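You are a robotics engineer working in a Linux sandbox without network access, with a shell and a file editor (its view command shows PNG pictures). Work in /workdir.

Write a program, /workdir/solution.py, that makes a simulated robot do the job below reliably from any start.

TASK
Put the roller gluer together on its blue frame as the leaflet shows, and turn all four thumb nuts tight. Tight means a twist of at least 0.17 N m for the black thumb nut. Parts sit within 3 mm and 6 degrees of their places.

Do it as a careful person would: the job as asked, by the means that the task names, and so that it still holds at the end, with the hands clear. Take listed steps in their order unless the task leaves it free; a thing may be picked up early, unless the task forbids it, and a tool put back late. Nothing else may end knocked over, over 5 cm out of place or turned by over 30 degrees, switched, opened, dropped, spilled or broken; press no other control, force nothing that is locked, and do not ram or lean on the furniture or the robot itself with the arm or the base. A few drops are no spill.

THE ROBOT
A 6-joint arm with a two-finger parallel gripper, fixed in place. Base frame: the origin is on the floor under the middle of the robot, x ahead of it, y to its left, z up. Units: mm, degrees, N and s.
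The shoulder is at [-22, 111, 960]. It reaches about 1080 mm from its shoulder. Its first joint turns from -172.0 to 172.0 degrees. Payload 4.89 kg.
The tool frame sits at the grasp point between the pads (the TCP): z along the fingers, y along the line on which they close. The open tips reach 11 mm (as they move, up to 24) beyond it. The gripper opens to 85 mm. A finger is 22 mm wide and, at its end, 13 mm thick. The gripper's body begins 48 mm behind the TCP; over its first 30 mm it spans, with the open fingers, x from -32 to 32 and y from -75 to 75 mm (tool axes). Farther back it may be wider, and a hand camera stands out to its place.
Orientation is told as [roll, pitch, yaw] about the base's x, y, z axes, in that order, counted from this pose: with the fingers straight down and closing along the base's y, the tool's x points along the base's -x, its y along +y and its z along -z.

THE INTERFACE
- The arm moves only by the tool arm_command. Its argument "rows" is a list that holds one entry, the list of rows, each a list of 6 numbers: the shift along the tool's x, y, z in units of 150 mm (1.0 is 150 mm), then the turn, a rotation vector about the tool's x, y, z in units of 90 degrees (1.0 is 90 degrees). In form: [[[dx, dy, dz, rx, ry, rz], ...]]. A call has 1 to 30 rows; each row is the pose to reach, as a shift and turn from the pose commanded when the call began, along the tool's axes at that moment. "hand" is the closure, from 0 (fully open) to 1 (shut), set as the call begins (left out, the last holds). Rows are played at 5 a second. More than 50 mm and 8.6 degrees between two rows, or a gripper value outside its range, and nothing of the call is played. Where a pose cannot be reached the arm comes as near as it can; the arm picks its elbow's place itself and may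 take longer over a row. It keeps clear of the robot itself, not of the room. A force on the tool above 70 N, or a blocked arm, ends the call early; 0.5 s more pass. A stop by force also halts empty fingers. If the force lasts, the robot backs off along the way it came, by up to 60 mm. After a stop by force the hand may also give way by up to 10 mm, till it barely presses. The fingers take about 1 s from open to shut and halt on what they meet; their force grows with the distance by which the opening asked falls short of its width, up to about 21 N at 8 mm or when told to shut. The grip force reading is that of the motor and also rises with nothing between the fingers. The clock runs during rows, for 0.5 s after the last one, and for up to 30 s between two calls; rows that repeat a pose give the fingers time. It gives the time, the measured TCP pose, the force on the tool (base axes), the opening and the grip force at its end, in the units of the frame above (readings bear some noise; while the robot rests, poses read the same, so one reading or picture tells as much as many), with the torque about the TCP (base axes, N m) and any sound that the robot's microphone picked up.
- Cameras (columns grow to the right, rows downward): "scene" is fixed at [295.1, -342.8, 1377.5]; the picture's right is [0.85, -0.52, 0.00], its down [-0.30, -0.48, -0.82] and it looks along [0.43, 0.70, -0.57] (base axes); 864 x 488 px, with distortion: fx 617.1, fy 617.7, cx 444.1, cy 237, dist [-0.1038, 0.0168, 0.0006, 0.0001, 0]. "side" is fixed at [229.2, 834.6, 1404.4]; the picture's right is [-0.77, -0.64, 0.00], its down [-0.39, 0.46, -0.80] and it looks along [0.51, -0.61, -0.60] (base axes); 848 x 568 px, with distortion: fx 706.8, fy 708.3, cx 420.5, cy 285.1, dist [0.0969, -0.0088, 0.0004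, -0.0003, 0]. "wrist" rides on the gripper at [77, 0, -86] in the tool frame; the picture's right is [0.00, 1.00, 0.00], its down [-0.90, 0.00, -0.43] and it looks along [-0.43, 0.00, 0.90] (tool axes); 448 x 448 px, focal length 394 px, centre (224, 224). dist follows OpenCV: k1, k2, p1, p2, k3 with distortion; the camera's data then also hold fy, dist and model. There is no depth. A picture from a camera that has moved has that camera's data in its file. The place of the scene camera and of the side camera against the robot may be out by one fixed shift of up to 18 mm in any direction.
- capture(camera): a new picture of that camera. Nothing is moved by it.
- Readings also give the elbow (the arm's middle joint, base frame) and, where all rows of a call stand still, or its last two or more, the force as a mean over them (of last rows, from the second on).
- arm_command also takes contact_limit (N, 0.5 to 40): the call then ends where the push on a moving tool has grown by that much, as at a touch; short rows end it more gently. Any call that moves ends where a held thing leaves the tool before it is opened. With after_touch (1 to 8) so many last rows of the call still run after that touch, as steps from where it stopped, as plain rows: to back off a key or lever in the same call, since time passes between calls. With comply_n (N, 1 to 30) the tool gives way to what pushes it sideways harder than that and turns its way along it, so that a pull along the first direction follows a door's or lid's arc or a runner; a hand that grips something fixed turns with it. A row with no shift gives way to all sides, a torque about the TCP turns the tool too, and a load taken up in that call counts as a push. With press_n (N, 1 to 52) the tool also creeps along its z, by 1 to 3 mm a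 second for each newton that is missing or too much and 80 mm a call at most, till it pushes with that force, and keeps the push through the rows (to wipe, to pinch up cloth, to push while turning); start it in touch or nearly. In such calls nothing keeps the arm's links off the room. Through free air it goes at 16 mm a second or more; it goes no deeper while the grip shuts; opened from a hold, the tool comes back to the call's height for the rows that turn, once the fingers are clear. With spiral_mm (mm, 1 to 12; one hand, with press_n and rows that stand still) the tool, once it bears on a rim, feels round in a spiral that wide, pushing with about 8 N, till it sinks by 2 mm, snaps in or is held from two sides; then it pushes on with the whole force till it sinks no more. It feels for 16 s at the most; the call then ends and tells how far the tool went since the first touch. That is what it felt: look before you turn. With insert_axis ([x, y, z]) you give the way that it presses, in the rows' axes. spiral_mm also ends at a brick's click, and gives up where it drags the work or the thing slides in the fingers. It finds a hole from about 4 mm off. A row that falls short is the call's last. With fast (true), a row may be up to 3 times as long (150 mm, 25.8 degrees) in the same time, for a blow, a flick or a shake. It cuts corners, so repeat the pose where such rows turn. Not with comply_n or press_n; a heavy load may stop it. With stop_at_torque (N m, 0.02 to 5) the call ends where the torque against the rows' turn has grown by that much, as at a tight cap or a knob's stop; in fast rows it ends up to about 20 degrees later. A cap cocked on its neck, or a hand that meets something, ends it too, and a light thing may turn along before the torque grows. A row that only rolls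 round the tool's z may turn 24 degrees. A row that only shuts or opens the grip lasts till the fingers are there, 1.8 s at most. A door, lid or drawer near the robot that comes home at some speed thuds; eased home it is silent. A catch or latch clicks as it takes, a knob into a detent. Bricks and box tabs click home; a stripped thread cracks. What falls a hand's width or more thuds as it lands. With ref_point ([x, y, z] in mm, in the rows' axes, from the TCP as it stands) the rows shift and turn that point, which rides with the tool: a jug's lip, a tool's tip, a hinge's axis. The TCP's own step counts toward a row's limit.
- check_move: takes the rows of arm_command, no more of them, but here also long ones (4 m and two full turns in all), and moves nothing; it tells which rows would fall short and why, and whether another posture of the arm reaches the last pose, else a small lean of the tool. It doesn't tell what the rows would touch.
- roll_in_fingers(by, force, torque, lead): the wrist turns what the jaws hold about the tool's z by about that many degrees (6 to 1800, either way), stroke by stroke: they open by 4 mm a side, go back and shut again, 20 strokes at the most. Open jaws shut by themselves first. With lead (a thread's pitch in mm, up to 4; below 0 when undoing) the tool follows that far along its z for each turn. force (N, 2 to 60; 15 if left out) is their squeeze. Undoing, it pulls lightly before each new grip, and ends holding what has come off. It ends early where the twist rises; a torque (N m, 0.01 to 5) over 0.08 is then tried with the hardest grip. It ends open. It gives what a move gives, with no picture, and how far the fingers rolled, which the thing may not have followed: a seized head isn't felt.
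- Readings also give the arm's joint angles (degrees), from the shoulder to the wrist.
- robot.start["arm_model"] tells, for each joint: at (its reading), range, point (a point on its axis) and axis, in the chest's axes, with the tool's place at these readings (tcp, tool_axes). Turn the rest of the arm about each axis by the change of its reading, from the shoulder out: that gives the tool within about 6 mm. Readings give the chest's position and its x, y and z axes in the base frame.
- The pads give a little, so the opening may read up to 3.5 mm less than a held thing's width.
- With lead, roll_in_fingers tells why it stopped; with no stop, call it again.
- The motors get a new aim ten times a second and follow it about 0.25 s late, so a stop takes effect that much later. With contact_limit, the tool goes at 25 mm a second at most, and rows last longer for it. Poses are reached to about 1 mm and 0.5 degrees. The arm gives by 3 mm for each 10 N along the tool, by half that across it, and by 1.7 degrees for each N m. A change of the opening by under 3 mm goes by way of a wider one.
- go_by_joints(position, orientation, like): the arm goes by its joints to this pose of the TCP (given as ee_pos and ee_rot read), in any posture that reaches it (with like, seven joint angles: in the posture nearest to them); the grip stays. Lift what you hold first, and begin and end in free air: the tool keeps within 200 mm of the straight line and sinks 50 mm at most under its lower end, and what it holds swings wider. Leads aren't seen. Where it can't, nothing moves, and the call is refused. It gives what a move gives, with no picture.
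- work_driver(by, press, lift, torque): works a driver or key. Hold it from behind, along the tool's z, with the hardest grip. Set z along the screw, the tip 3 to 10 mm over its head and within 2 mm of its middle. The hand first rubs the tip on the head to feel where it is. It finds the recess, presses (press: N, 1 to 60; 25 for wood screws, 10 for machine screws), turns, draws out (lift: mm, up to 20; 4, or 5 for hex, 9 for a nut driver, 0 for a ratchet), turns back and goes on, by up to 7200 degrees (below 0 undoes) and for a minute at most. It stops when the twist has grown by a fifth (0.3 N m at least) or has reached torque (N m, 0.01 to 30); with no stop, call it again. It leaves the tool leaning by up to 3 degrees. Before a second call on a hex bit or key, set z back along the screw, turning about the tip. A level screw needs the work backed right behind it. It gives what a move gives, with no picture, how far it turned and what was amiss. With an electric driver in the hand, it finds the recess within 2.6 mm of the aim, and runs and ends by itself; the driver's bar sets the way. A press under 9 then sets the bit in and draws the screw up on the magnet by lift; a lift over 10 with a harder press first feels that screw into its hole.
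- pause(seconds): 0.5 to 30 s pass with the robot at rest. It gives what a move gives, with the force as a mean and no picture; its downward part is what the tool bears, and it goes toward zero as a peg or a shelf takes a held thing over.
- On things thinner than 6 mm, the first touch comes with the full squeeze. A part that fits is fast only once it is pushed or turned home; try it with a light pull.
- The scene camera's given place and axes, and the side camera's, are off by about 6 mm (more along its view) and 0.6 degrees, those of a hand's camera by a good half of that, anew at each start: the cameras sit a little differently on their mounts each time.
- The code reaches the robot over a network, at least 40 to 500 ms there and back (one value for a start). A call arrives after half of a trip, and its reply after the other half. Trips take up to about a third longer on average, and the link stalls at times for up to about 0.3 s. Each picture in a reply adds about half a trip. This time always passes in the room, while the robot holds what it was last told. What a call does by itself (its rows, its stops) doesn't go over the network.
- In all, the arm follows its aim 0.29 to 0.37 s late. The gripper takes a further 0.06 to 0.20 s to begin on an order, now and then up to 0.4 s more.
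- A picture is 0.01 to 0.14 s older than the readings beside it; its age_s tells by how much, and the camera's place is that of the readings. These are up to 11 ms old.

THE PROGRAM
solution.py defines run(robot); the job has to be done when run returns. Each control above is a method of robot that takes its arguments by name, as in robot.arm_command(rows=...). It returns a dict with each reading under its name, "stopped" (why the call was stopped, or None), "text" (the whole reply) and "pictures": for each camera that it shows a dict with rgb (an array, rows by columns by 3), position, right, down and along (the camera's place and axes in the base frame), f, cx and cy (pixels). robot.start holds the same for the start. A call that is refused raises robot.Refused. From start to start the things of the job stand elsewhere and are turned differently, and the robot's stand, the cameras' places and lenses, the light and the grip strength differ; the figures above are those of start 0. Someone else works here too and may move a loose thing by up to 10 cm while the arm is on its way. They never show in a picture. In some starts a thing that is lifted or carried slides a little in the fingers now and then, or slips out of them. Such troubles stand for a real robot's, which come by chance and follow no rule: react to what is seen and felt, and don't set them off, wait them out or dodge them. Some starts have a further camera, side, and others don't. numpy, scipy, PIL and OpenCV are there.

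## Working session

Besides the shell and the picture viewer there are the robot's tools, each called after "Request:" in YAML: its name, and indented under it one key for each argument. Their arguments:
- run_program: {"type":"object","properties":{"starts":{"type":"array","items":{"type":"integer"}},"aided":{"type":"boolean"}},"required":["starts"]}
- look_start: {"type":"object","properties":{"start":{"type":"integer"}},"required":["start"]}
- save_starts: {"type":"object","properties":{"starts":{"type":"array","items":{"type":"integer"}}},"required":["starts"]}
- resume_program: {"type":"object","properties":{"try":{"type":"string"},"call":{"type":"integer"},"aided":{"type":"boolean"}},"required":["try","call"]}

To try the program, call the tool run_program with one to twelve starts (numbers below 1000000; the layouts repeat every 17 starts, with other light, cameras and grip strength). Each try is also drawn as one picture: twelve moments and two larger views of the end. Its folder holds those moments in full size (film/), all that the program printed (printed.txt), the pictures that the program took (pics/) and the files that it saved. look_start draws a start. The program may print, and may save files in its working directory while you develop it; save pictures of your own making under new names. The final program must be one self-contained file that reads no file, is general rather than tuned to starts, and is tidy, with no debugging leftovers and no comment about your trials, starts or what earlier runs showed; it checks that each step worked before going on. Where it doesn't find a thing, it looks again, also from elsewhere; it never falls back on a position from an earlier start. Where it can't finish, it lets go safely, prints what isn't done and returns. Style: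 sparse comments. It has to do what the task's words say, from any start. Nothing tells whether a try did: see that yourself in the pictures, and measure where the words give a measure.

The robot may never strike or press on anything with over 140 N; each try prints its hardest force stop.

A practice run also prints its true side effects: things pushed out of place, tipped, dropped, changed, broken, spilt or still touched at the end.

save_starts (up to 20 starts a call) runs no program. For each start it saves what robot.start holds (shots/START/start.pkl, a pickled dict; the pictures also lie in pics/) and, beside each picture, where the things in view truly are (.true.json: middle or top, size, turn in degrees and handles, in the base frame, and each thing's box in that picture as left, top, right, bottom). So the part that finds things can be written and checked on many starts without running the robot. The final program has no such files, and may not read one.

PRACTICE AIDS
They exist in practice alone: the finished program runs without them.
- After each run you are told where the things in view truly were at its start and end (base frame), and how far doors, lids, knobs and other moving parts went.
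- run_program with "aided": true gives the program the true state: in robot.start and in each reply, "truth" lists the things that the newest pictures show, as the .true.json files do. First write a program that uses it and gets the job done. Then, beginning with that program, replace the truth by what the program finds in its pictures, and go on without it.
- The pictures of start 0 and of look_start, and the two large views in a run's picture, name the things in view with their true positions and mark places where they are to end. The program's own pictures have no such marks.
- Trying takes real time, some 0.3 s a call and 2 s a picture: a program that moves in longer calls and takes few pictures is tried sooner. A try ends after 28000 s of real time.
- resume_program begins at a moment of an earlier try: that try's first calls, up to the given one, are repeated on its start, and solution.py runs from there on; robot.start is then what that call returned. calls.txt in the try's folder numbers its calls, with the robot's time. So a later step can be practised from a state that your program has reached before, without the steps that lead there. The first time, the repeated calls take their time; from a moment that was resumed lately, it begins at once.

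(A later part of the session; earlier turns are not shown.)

Request:
run_program:
  starts: [80,30,23,31,54,25,21,17]

```text
start 80: the program ran to its end; ended at 1362 s after 332 calls; force stops 0; side effects: none; picture: runs/027_start80/film.png
truly, at the start (base frame, mm): brass lower bearing middle [831.0, 410.0, 750.0], turned 4.0 degrees; brass lower bearing middle [695.0, 455.0, 750.0], turned -16.0 degrees; white middle bearing middle [774.0, 494.0, 760.0], turned -142.0 degrees; white middle bearing middle [784.0, 628.0, 760.0], turned -146.0 degrees; red top bearing middle [692.0, 564.0, 750.0], turned -76.0 degrees; red top bearing middle [830.0, 567.0, 750.0], turned -156.0 degrees; orange glue pan middle [953.0, 579.0, 752.0], turned 17.0 degrees; brass glue roller middle [843.0, 300.0, 764.0], turned 92.0 degrees; green press roller middle [621.0, 281.0, 756.0], turned 85.0 degrees; silver bridge plate middle [922.0, 168.0, 753.0], turned -5.0 degrees; yellow rubber buffer middle [813.0, 179.0, 745.0], turned 96.0 degrees; yellow rubber buffer middle [1011.0, 276.0, 745.0], turned 78.0 degrees; cream feed plate middle [936.0, 266.0, 745.0], turned -94.0 degrees; purple guide bar middle [969.0, 482.0, 747.0], turned -88.0 degrees; black thumb nut middle [740.0, 164.0, 748.0], turned -34.0 degrees; black thumb nut middle [696.0, 267.0, 748.0], turned 49.0 degrees
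truly, at the end (base frame, mm): brass lower bearing middle [775.0, 303.0, 774.0], turned -90.0 degrees; brass lower bearing middle [775.0, 407.0, 774.0], turned -89.0 degrees; white middle bearing middle [775.0, 408.0, 805.0], turned -90.0 degrees; white middle bearing middle [775.0, 303.0, 805.0], turned -90.0 degrees; red top bearing middle [776.0, 408.0, 836.0], turned -90.0 degrees; red top bearing middle [775.0, 304.0, 836.0], turned -90.0 degrees; orange glue pan middle [775.0, 356.0, 764.0], turned 90.0 degrees; brass glue roller middle [775.0, 341.0, 785.0], turned -90.0 degrees; green press roller middle [775.0, 354.0, 825.0], turned 90.0 degrees; silver bridge plate middle [775.0, 355.0, 859.0], turned 90.0 degrees; yellow rubber buffer middle [795.0, 303.0, 859.0], turned 81.0 degrees; yellow rubber buffer middle [755.0, 407.0, 859.0], turned 89.0 degrees; cream feed plate middle [688.0, 347.0, 804.0], turned -90.0 degrees; purple guide bar middle [678.0, 329.0, 816.0], turned -90.0 degrees; black thumb nut middle [794.0, 303.0, 872.0], turned -149.0 degrees; black thumb nut middle [755.0, 407.0, 872.0], turned -179.0 degrees
The gluer is together, and its four thumb nuts are tight.
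done 18 calls 332 1670s

start 30: the program ran to its end; ended at 1384 s after 317 calls; force stops 0; side effects: none; picture: runs/027_start30/film.png
truly, at the start (base frame, mm): brass lower bearing middle [751.0, 478.0, 750.0], turned 55.0 degrees; brass lower bearing middle [571.0, 463.0, 750.0], turned 128.0 degrees; white middle bearing middle [562.0, 414.0, 760.0], turned 73.0 degrees; white middle bearing middle [693.0, 476.0, 760.0], turned -4.0 degrees; red top bearing middle [538.0, 604.0, 750.0], turned 1.0 degrees; red top bearing middle [834.0, 564.0, 750.0], turned 58.0 degrees; orange glue pan middle [911.0, 588.0, 752.0], turned -92.0 degrees; brass glue roller middle [903.0, 328.0, 764.0], turned -70.0 degrees; green press roller middle [747.0, 372.0, 761.0], turned 55.0 degrees; silver bridge plate middle [821.0, 153.0, 753.0], turned -14.0 degrees; yellow rubber buffer middle [592.0, 271.0, 745.0], turned -28.0 degrees; yellow rubber buffer middle [545.0, 162.0, 745.0], turned -38.0 degrees; cream feed plate middle [855.0, 251.0, 745.0], turned -81.0 degrees; purple guide bar middle [609.0, 574.0, 747.0], turned -164.0 degrees; black thumb nut middle [675.0, 222.0, 748.0], turned -2.0 degrees; black thumb nut middle [621.0, 198.0, 748.0], turned 170.0 degrees
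truly, at the end (base frame, mm): brass lower bearing middle [675.0, 303.0, 774.0], turned 90.0 degrees; brass lower bearing middle [675.0, 407.0, 774.0], turned 90.0 degrees; white middle bearing middle [676.0, 406.0, 805.0], turned 90.0 degrees; white middle bearing middle [675.0, 303.0, 805.0], turned 90.0 degrees; red top bearing middle [675.0, 407.0, 836.0], turned -90.0 degrees; red top bearing middle [675.0, 302.0, 836.0], turned -90.0 degrees; orange glue pan middle [675.0, 355.0, 764.0], turned 90.0 degrees; brass glue roller middle [675.0, 340.0, 785.0], turned -90.0 degrees; green press roller middle [675.0, 356.0, 825.0], turned 90.0 degrees; silver bridge plate middle [675.0, 356.0, 859.0], turned 90.0 degrees; yellow rubber buffer middle [656.0, 407.0, 859.0], turned 96.0 degrees; yellow rubber buffer middle [694.0, 303.0, 859.0], turned 31.0 degrees; cream feed plate middle [587.0, 346.0, 804.0], turned -90.0 degrees; purple guide bar middle [579.0, 328.0, 816.0], turned -90.0 degrees; black thumb nut middle [552.0, 329.0, 831.0], turned 150.0 degrees; black thumb nut middle [607.0, 329.0, 831.0], turned 158.0 degrees
The gluer is together, and its four thumb nuts are tight.
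done 18 calls 317 1539s

start 23: the program did not end by itself; ended at 41 s after 21 calls; force stops 0; side effects: none; picture: runs/027_start23/film.png
truly, at the start (base frame, mm): brass lower bearing middle [884.0, 393.0, 750.0], turned -78.0 degrees; brass lower bearing middle [530.0, 286.0, 750.0], turned -36.0 degrees; white middle bearing middle [524.0, 353.0, 760.0], turned -30.0 degrees; white middle bearing middle [686.0, 20.0, 760.0], turned 17.0 degrees; red top bearing middle [617.0, 483.0, 750.0], turned 21.0 degrees; red top bearing middle [596.0, 361.0, 750.0], turned 178.0 degrees; orange glue pan middle [666.0, 342.0, 752.0], turned 24.0 degrees; brass glue roller middle [843.0, 147.0, 766.0], turned 22.0 degrees; green press roller middle [589.0, 69.0, 756.0], turned 86.0 degrees; silver bridge plate middle [787.0, -15.0, 753.0], turned -4.0 degrees; yellow rubber buffer middle [646.0, 49.0, 745.0], turned -4.0 degrees; yellow rubber buffer middle [915.0, 36.0, 745.0], turned -100.0 degrees; cream feed plate middle [815.0, 85.0, 745.0], turned -92.0 degrees; purple guide bar middle [911.0, 168.0, 747.0], turned 18.0 degrees; black thumb nut middle [726.0, 77.0, 748.0], turned -33.0 degrees; black thumb nut middle [634.0, -29.0, 748.0], turned -6.0 degrees
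truly, at the end (base frame, mm): brass lower bearing middle [884.0, 393.0, 750.0], turned -78.0 degrees; brass lower bearing middle [530.0, 286.0, 750.0], turned -36.0 degrees; white middle bearing middle [524.0, 353.0, 760.0], turned -30.0 degrees; white middle bearing middle [686.0, 20.0, 760.0], turned 17.0 degrees; red top bearing middle [617.0, 483.0, 750.0], turned 21.0 degrees; red top bearing middle [596.0, 361.0, 750.0], turned 178.0 degrees; orange glue pan middle [666.0, 342.0, 752.0], turned 24.0 degrees; brass glue roller middle [843.0, 147.0, 766.0], turned 22.0 degrees; green press roller middle [589.0, 69.0, 756.0], turned 86.0 degrees; silver bridge plate middle [787.0, -15.0, 753.0], turned -4.0 degrees; yellow rubber buffer middle [646.0, 49.0, 745.0], turned -4.0 degrees; yellow rubber buffer middle [915.0, 36.0, 745.0], turned -100.0 degrees; cream feed plate middle [815.0, 85.0, 745.0], turned -92.0 degrees; purple guide bar middle [911.0, 168.0, 747.0], turned 18.0 degrees; black thumb nut middle [726.0, 77.0, 748.0], turned -33.0 degrees; black thumb nut middle [634.0, -29.0, 748.0], turned -6.0 degrees

start 31: the program ran to its end; ended at 1292 s after 298 calls; force stops 0; side effects: none; picture: runs/027_start31/film.png
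truly, at the start (base frame, mm): brass lower bearing middle [799.0, -145.0, 750.0], turned 80.0 degrees; brass lower bearing middle [809.0, 162.0, 750.0], turned -138.0 degrees; white middle bearing middle [572.0, -152.0, 760.0], turned -179.0 degrees; white middle bearing middle [759.0, -24.0, 760.0], turned -166.0 degrees; red top bearing middle [683.0, 188.0, 750.0], turned -171.0 degrees; red top bearing middle [677.0, -171.0, 750.0], turned 157.0 degrees; orange glue pan middle [852.0, -56.0, 752.0], turned -12.0 degrees; brass glue roller middle [527.0, 121.0, 764.0], turned -104.0 degrees; green press roller middle [870.0, 74.0, 756.0], turned 166.0 degrees; silver bridge plate middle [397.0, -54.0, 753.0], turned -100.0 degrees; yellow rubber buffer middle [480.0, 175.0, 745.0], turned -114.0 degrees; yellow rubber buffer middle [352.0, 178.0, 745.0], turned 175.0 degrees; cream feed plate middle [502.0, -70.0, 745.0], turned -171.0 degrees; purple guide bar middle [748.0, -129.0, 747.0], turned 10.0 degrees; black thumb nut middle [519.0, 239.0, 748.0], turned 17.0 degrees; black thumb nut middle [404.0, 127.0, 748.0], turned -157.0 degrees
truly, at the end (base frame, mm): brass lower bearing middle [553.0, 75.0, 774.0], turned -1.0 degrees; brass lower bearing middle [657.0, 75.0, 774.0], turned 180.0 degrees; white middle bearing middle [552.0, 75.0, 805.0], turned 180.0 degrees; white middle bearing middle [658.0, 75.0, 805.0], turned 0.0 degrees; red top bearing middle [554.0, 75.0, 836.0], turned 0.0 degrees; red top bearing middle [657.0, 75.0, 836.0], turned 180.0 degrees; orange glue pan middle [605.0, 75.0, 764.0], turned 0.0 degrees; brass glue roller middle [592.0, 75.0, 785.0], turned 180.0 degrees; green press roller middle [605.0, 75.0, 825.0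], turned -180.0 degrees; silver bridge plate middle [606.0, 75.0, 859.0], turned 0.0 degrees; yellow rubber buffer middle [553.0, 55.0, 859.0], turned 173.0 degrees; yellow rubber buffer middle [657.0, 94.0, 859.0], turned 77.0 degrees; cream feed plate middle [595.0, 162.0, 804.0], turned -180.0 degrees; purple guide bar middle [579.0, 170.0, 816.0], turned 0.0 degrees; black thumb nut middle [579.0, 143.0, 831.0], turned 179.0 degrees; black thumb nut middle [657.0, 95.0, 872.0], turned -66.0 degrees
The gluer is together, and its four thumb nuts are tight.
done 18 calls 298 1440s

start 54: the program did not end by itself; ended at 46 s after 21 calls; force stops 0; side effects: none; picture: runs/027_start54/film.png
truly, at the start (base frame, mm): brass lower bearing middle [710.0, 287.0, 750.0], turned -132.0 degrees; brass lower bearing middle [769.0, 334.0, 750.0], turned -99.0 degrees; white middle bearing middle [639.0, 75.0, 760.0], turned 140.0 degrees; white middle bearing middle [848.0, 356.0, 760.0], turned -155.0 degrees; red top bearing middle [641.0, 264.0, 750.0], turned -103.0 degrees; red top bearing middle [697.0, 221.0, 750.0], turned 18.0 degrees; orange glue pan middle [966.0, 316.0, 752.0], turned -87.0 degrees; brass glue roller middle [949.0, 64.0, 773.0], turned -42.0 degrees; green press roller middle [685.0, -8.0, 756.0], turned 177.0 degrees; silver bridge plate middle [918.0, -62.0, 753.0], turned -6.0 degrees; yellow rubber buffer middle [758.0, 44.0, 745.0], turned 170.0 degrees; yellow rubber buffer middle [817.0, -35.0, 745.0], turned 120.0 degrees; cream feed plate middle [923.0, 50.0, 745.0], turned -125.0 degrees; purple guide bar middle [687.0, 403.0, 747.0], turned 64.0 degrees; black thumb nut middle [656.0, -73.0, 748.0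], turned 6.0 degrees; black thumb nut middle [635.0, 219.0, 748.0], turned 41.0 degrees
truly, at the end (base frame, mm): brass lower bearing middle [710.0, 287.0, 750.0], turned -132.0 degrees; brass lower bearing middle [769.0, 334.0, 750.0], turned -99.0 degrees; white middle bearing middle [639.0, 75.0, 760.0], turned 140.0 degrees; white middle bearing middle [848.0, 356.0, 760.0], turned -155.0 degrees; red top bearing middle [641.0, 264.0, 750.0], turned -103.0 degrees; red top bearing middle [697.0, 221.0, 750.0], turned 18.0 degrees; orange glue pan middle [966.0, 316.0, 752.0], turned -87.0 degrees; brass glue roller middle [949.0, 64.0, 773.0], turned -42.0 degrees; green press roller middle [685.0, -8.0, 756.0], turned 177.0 degrees; silver bridge plate middle [918.0, -62.0, 753.0], turned -6.0 degrees; yellow rubber buffer middle [758.0, 44.0, 745.0], turned 170.0 degrees; yellow rubber buffer middle [817.0, -35.0, 745.0], turned 120.0 degrees; cream feed plate middle [923.0, 50.0, 745.0], turned -125.0 degrees; purple guide bar middle [687.0, 403.0, 747.0], turned 64.0 degrees; black thumb nut middle [656.0, -73.0, 748.0], turned 6.0 degrees; black thumb nut middle [635.0, 219.0, 748.0], turned 41.0 degrees

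start 25: the program ran to its end; ended at 1317 s after 294 calls; force stops 0; side effects: none; picture: runs/027_start25/film.png
truly, at the start (base frame, mm): brass lower bearing middle [521.0, 539.0, 750.0], turned -129.0 degrees; brass lower bearing middle [679.0, 484.0, 750.0], turned 140.0 degrees; white middle bearing middle [571.0, 486.0, 760.0], turned 92.0 degrees; white middle bearing middle [530.0, 383.0, 760.0], turned -108.0 degrees; red top bearing middle [707.0, 550.0, 750.0], turned 39.0 degrees; red top bearing middle [658.0, 403.0, 750.0], turned -49.0 degrees; orange glue pan middle [781.0, 550.0, 752.0], turned 113.0 degrees; brass glue roller middle [779.0, 205.0, 773.0], turned -178.0 degrees; green press roller middle [565.0, 147.0, 756.0], turned -14.0 degrees; silver bridge plate middle [818.0, 97.0, 753.0], turned -11.0 degrees; yellow rubber buffer middle [466.0, 217.0, 745.0], turned 53.0 degrees; yellow rubber buffer middle [472.0, 167.0, 745.0], turned 30.0 degrees; cream feed plate middle [756.0, 212.0, 745.0], turned -103.0 degrees; purple guide bar middle [838.0, 453.0, 747.0], turned -9.0 degrees; black thumb nut middle [563.0, 432.0, 748.0], turned 164.0 degrees; black thumb nut middle [562.0, 87.0, 748.0], turned 13.0 degrees
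truly, at the end (base frame, mm): brass lower bearing middle [625.0, 357.0, 774.0], turned -90.0 degrees; brass lower bearing middle [625.0, 253.0, 774.0], turned 90.0 degrees; white middle bearing middle [625.0, 253.0, 805.0], turned 90.0 degrees; white middle bearing middle [625.0, 358.0, 805.0], turned -90.0 degrees; red top bearing middle [625.0, 357.0, 836.0], turned 90.0 degrees; red top bearing middle [625.0, 253.0, 836.0], turned 90.0 degrees; orange glue pan middle [625.0, 305.0, 764.0], turned 90.0 degrees; brass glue roller middle [626.0, 292.0, 785.0], turned -90.0 degrees; green press roller middle [625.0, 304.0, 825.0], turned 90.0 degrees; silver bridge plate middle [626.0, 306.0, 859.0], turned 90.0 degrees; yellow rubber buffer middle [644.0, 254.0, 859.0], turned 71.0 degrees; yellow rubber buffer middle [605.0, 358.0, 859.0], turned 21.0 degrees; cream feed plate middle [538.0, 296.0, 804.0], turned -90.0 degrees; purple guide bar middle [529.0, 279.0, 816.0], turned 90.0 degrees; black thumb nut middle [557.0, 279.0, 831.0], turned 12.0 degrees; black thumb nut middle [502.0, 279.0, 831.0], turned -117.0 degrees
The gluer is together, and its four thumb nuts are tight.
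done 18 calls 294 1564s

start 21: the program ran to its end; ended at 1326 s after 316 calls; force stops 0; side effects: none; picture: runs/027_start21/film.png
truly, at the start (base frame, mm): brass lower bearing middle [720.0, 519.0, 750.0], turned -81.0 degrees; brass lower bearing middle [707.0, 421.0, 750.0], turned 95.0 degrees; white middle bearing middle [620.0, 538.0, 760.0], turned 11.0 degrees; white middle bearing middle [756.0, 573.0, 760.0], turned 24.0 degrees; red top bearing middle [590.0, 463.0, 750.0], turned -65.0 degrees; red top bearing middle [707.0, 573.0, 750.0], turned -162.0 degrees; orange glue pan middle [840.0, 497.0, 752.0], turned -82.0 degrees; brass glue roller middle [957.0, 424.0, 764.0], turned -83.0 degrees; green press roller middle [832.0, 417.0, 756.0], turned 0.0 degrees; silver bridge plate middle [918.0, 86.0, 753.0], turned 175.0 degrees; yellow rubber buffer middle [965.0, 283.0, 745.0], turned -176.0 degrees; yellow rubber buffer middle [606.0, 237.0, 745.0], turned 110.0 degrees; cream feed plate middle [880.0, 194.0, 745.0], turned -113.0 degrees; purple guide bar middle [708.0, 113.0, 747.0], turned 145.0 degrees; black thumb nut middle [618.0, 391.0, 748.0], turned 63.0 degrees; black thumb nut middle [622.0, 194.0, 748.0], turned -23.0 degrees
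truly, at the end (base frame, mm): brass lower bearing middle [725.0, 357.0, 774.0], turned -89.0 degrees; brass lower bearing middle [725.0, 253.0, 774.0], turned -90.0 degrees; white middle bearing middle [725.0, 357.0, 805.0], turned 90.0 degrees; white middle bearing middle [725.0, 253.0, 805.0], turned 90.0 degrees; red top bearing middle [725.0, 357.0, 836.0], turned -90.0 degrees; red top bearing middle [725.0, 253.0, 836.0], turned -90.0 degrees; orange glue pan middle [725.0, 305.0, 764.0], turned -90.0 degrees; brass glue roller middle [725.0, 292.0, 785.0], turned -90.0 degrees; green press roller middle [725.0, 305.0, 825.0], turned 90.0 degrees; silver bridge plate middle [726.0, 305.0, 859.0], turned -90.0 degrees; yellow rubber buffer middle [705.0, 357.0, 859.0], turned -174.0 degrees; yellow rubber buffer middle [745.0, 253.0, 859.0], turned -140.0 degrees; cream feed plate middle [638.0, 296.0, 804.0], turned -90.0 degrees; purple guide bar middle [630.0, 279.0, 816.0], turned -90.0 degrees; black thumb nut middle [705.0, 357.0, 872.0], turned -83.0 degrees; black thumb nut middle [657.0, 279.0, 831.0], turned -71.0 degrees
The gluer is together, and its four thumb nuts are tight.
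done 18 calls 316 1574s

start 17: the program ran to its end; ended at 1370 s after 307 calls; force stops 0; side effects: none; picture: runs/027_start17/film.png
truly, at the start (base frame, mm): brass lower bearing middle [927.0, 331.0, 750.0], turned 179.0 degrees; brass lower bearing middle [548.0, 474.0, 750.0], turned 107.0 degrees; white middle bearing middle [610.0, 461.0, 760.0], turned 171.0 degrees; white middle bearing middle [816.0, 442.0, 760.0], turned 128.0 degrees; red top bearing middle [611.0, 379.0, 750.0], turned -11.0 degrees; red top bearing middle [671.0, 534.0, 750.0], turned 111.0 degrees; orange glue pan middle [691.0, 431.0, 752.0], turned -78.0 degrees; brass glue roller middle [825.0, 267.0, 776.0], turned -93.0 degrees; green press roller middle [678.0, 121.0, 756.0], turned 62.0 degrees; silver bridge plate middle [830.0, 38.0, 753.0], turned 1.0 degrees; yellow rubber buffer middle [552.0, 187.0, 745.0], turned -122.0 degrees; yellow rubber buffer middle [757.0, 131.0, 745.0], turned 97.0 degrees; cream feed plate middle [836.0, 135.0, 745.0], turned -92.0 degrees; purple guide bar middle [546.0, 381.0, 747.0], turned 156.0 degrees; black thumb nut middle [704.0, 102.0, 748.0], turned 46.0 degrees; black thumb nut middle [708.0, 374.0, 748.0], turned 97.0 degrees
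truly, at the end (base frame, mm): brass lower bearing middle [675.0, 203.0, 774.0], turned 91.0 degrees; brass lower bearing middle [674.0, 307.0, 774.0], turned 90.0 degrees; white middle bearing middle [675.0, 204.0, 805.0], turned 90.0 degrees; white middle bearing middle [675.0, 307.0, 805.0], turned 90.0 degrees; red top bearing middle [675.0, 203.0, 836.0], turned -90.0 degrees; red top bearing middle [675.0, 308.0, 836.0], turned 90.0 degrees; orange glue pan middle [675.0, 256.0, 764.0], turned -90.0 degrees; brass glue roller middle [675.0, 241.0, 785.0], turned -90.0 degrees; green press roller middle [675.0, 255.0, 825.0], turned 90.0 degrees; silver bridge plate middle [675.0, 256.0, 859.0], turned 90.0 degrees; yellow rubber buffer middle [655.0, 307.0, 859.0], turned -29.0 degrees; yellow rubber buffer middle [694.0, 203.0, 859.0], turned 115.0 degrees; cream feed plate middle [588.0, 247.0, 804.0], turned -90.0 degrees; purple guide bar middle [580.0, 230.0, 816.0], turned -90.0 degrees; black thumb nut middle [655.0, 307.0, 872.0], turned -82.0 degrees; black thumb nut middle [552.0, 229.0, 831.0], turned 78.0 degrees
The gluer is together, and its four thumb nuts are tight.
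done 18 calls 307 1550s
```

```bash
cd /workdir; ps aux | grep python | head; free -m; for s in 23 54; do echo == $s; ls runs/027_start$s; tail -n 15 runs/027_start$s/printed.txt | cut -c1-250; tail -n 8 runs/027_start$s/log.txt | cut -c1-250; tail -n 4 runs/027_start$s/calls.txt | cut -c1-250; done
```

```text
agent     2268  0.0  0.0   4320  2700 ?        S    17:27   0:00 grep python
               total        used        free      shared  buff/cache   available
Mem:            3987         779        2635          13         796        3207
Swap:              0           0           0
== 23
calls.txt
film
film.png
log.txt
pics
printed.txt
solution.py
state0021.pkl
truth0.pkl
[21 152s] survey 20 missing [] mount [ 75.06  -0.34 -79.87] origin [674.53 205.14 739.77]
18 38.0 s arm_command
19 38.2 s capture
20 40.4 s arm_command
21 40.6 s capture
== 54
calls.txt
film
film.png
log.txt
pics
printed.txt
solution.py
state0021.pkl
truth0.pkl
[21 117s] survey 20 missing [] mount [ 80.02   2.45 -87.96] origin [775.83 154.47 739.87]
18 42.5 s arm_command
19 42.8 s capture
20 45.1 s arm_command
21 45.4 s capture
```

```bash
cd /workdir; wc -l t23.log; cut -c1-220 t23.log | tail -n 80; python sm.py '027*' | cut -c1-220 | head -120
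```

```text
44 t23.log
0 14 13 [] 60
1 3 9 [] 15
2 15 10 ['18:thumb nut c48 w24 t15>aside'] 54
3 10 7 ['1:glue pan c123 w3 t31>aside', '16:guide bar c76 w80 t25>aside'] 57
4 4 3 ['18:thumb nut c60 w24 t25>aside'] 240
5 12 0 ['1:glue roller c11 w17 t2>aside'] 57
6 7 1 ['9:top bearing c46 w34 t0>aside'] 46
7 9 5 [] 24
8 0 1 [] 22
9 5 2 [] 38
10 12 0 ['1:glue roller c11 w17 t2>aside'] 31
11 12 1 ['1:glue roller c11 w17 t2>aside'] 23
12 4 4 ['18:thumb nut c62 w24 t25>aside'] 48
13 12 4 ['1:glue roller c11 w17 t2>aside'] 34
14 2 13 ['1:glue roller c9 w48 t9>aside', '1:glue pan c59 w44 t20>aside'] 54
15 10 7 ['FAIL the cream feed plate cannot be gripped'] 80
16 10 5 ['1:glue pan c47 w44 t0>aside', '11:rubber buffer c56 w18 t10', '12:rubber buffer c59 w18 t15', 'FAIL the cream feed plate cannot be gripped'] 26
17 11 3 ['4:press roller c16 w32 t10>aside', '15:feed plate c42 w58 t0>aside'] 27
18 16 15 ['15:feed plate c42 w58 t0>aside'] 48
19 15 10 ['18:thumb nut c74 w24 t30>aside'] 69
20 5 3 ['3:lower bearing c66 w34 t30>aside', '12:rubber buffer c57 w18 t15', '16:guide bar c68 w80 t15>aside'] 29
21 14 10 ['3:lower bearing c81 w34 t40>aside', '12:rubber buffer c62 w18 t25'] 33
22 2 5 ['1:glue roller c8 w48 t9>aside', '15:SHOVE cream feed plate [1. 0.] t25 z8.0', '18:thumb nut c58 w24 t25>aside'] 85
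23 14 0 ['3:lower bearing c63 w34 t25>aside'] 33
24 4 5 [] 23
25 9 5 ['1:glue pan c47 w44 t0>aside', '18:thumb nut c56 w24 t20>aside'] 65
26 12 14 ['1:glue roller c12 w17 t2>aside'] 25
27 10 2 ['1:glue pan c47 w44 t0>aside'] 33
28 10 0 [] 29
29 10 14 [] 21
30 9 14 [] 32
31 5 3 ['12:rubber buffer c68 w18 t25', '18:thumb nut c57 w24 t25>aside'] 51
32 15 12 ['1:feed plate c22 w58 t25>aside', 'FAIL the orange glue pan cannot be gripped'] 32
33 7 15 ['16:guide bar c69 w80 t20>aside'] 25
34 10 14 ['18:thumb nut c52 w24 t10>aside'] 37
35 10 16 [] 20
36 3 5 [] 15
37 7 4 ['17:thumb nut c78 w24 t30>aside', 'FAIL the black thumb nut cannot be gripped'] 85
38 7 5 ['15:feed plate c64 w58 t15>aside'] 22
39 8 5 [] 18
40 9 14 [] 33
41 4 14 [] 16
42 15 15 ['10:rubber buffer c10 w18 t0>aside'] 44
43 13 5 ['1:press roller c17 w16 t4>aside', '3:lower bearing c47 w34 t0>aside', '12:rubber buffer c60 w18 t25', '18:thumb nut c49 w24 t15>aside'] 87
027_start17 | 2:slid(4,0d) | 3:spiral hang@56 | 4:hang@2 | 5:off2.1 | 8:slid(4,0d) | 9:spiral hang@18 | 12:REJECT#179 second_view#179 v | 14:recover#206 lose(nut)#207 SLIP#208 v found roll?#227 | 16:recover#249 lose(bar)
027_start21 | 3:recover#54 lose(bearing)#55 SLIP#56 v foundT confirm#59 second_view#59 v regrasp lay_down#65 recover#75 lose(bearing)#76 SLIP#77 v found spiral hang@53 | 4:slid(1,4d) | 7:slid(4,0d) | 14:roll?#246 | END d
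027_start23 |  | 
027_start25 | 3:v lose(bearing)#54 found hang@37 | 10:SLIP#146 recover#146 lose(plate)#147 v found | 14:roll?#223 roll?#224 | 15:slid(3,0d) | END done 18 1564s
027_start30 | 1:set_aside(roller)#21 lay_down#25 v lose(pan)#41 found regrasp lay_down#46 slid(2,5d) spiral hang@-0 | 3:spiral hang@52 | 4:off1.6 | 6:hang@35 | END done 18 1539s
027_start31 | 2:hang@19 | 6:recover#93 lose(bearing)#94 SLIP#95 v found | 11:v lose(buffer)#168 found | END done 18 1440s
027_start54 |  | 
027_start80 | 1:regrasp lay_down#34 set_aside(roller)#38 lay_down#43 | 6:regrasp lay_down#114 off1.7 | 7:SLIP#136 recover#136 lose(roller)#137 v found | 9:regrasp lay_down#170 spiral hang@18 | 12:spiral hang@14 | END don
```

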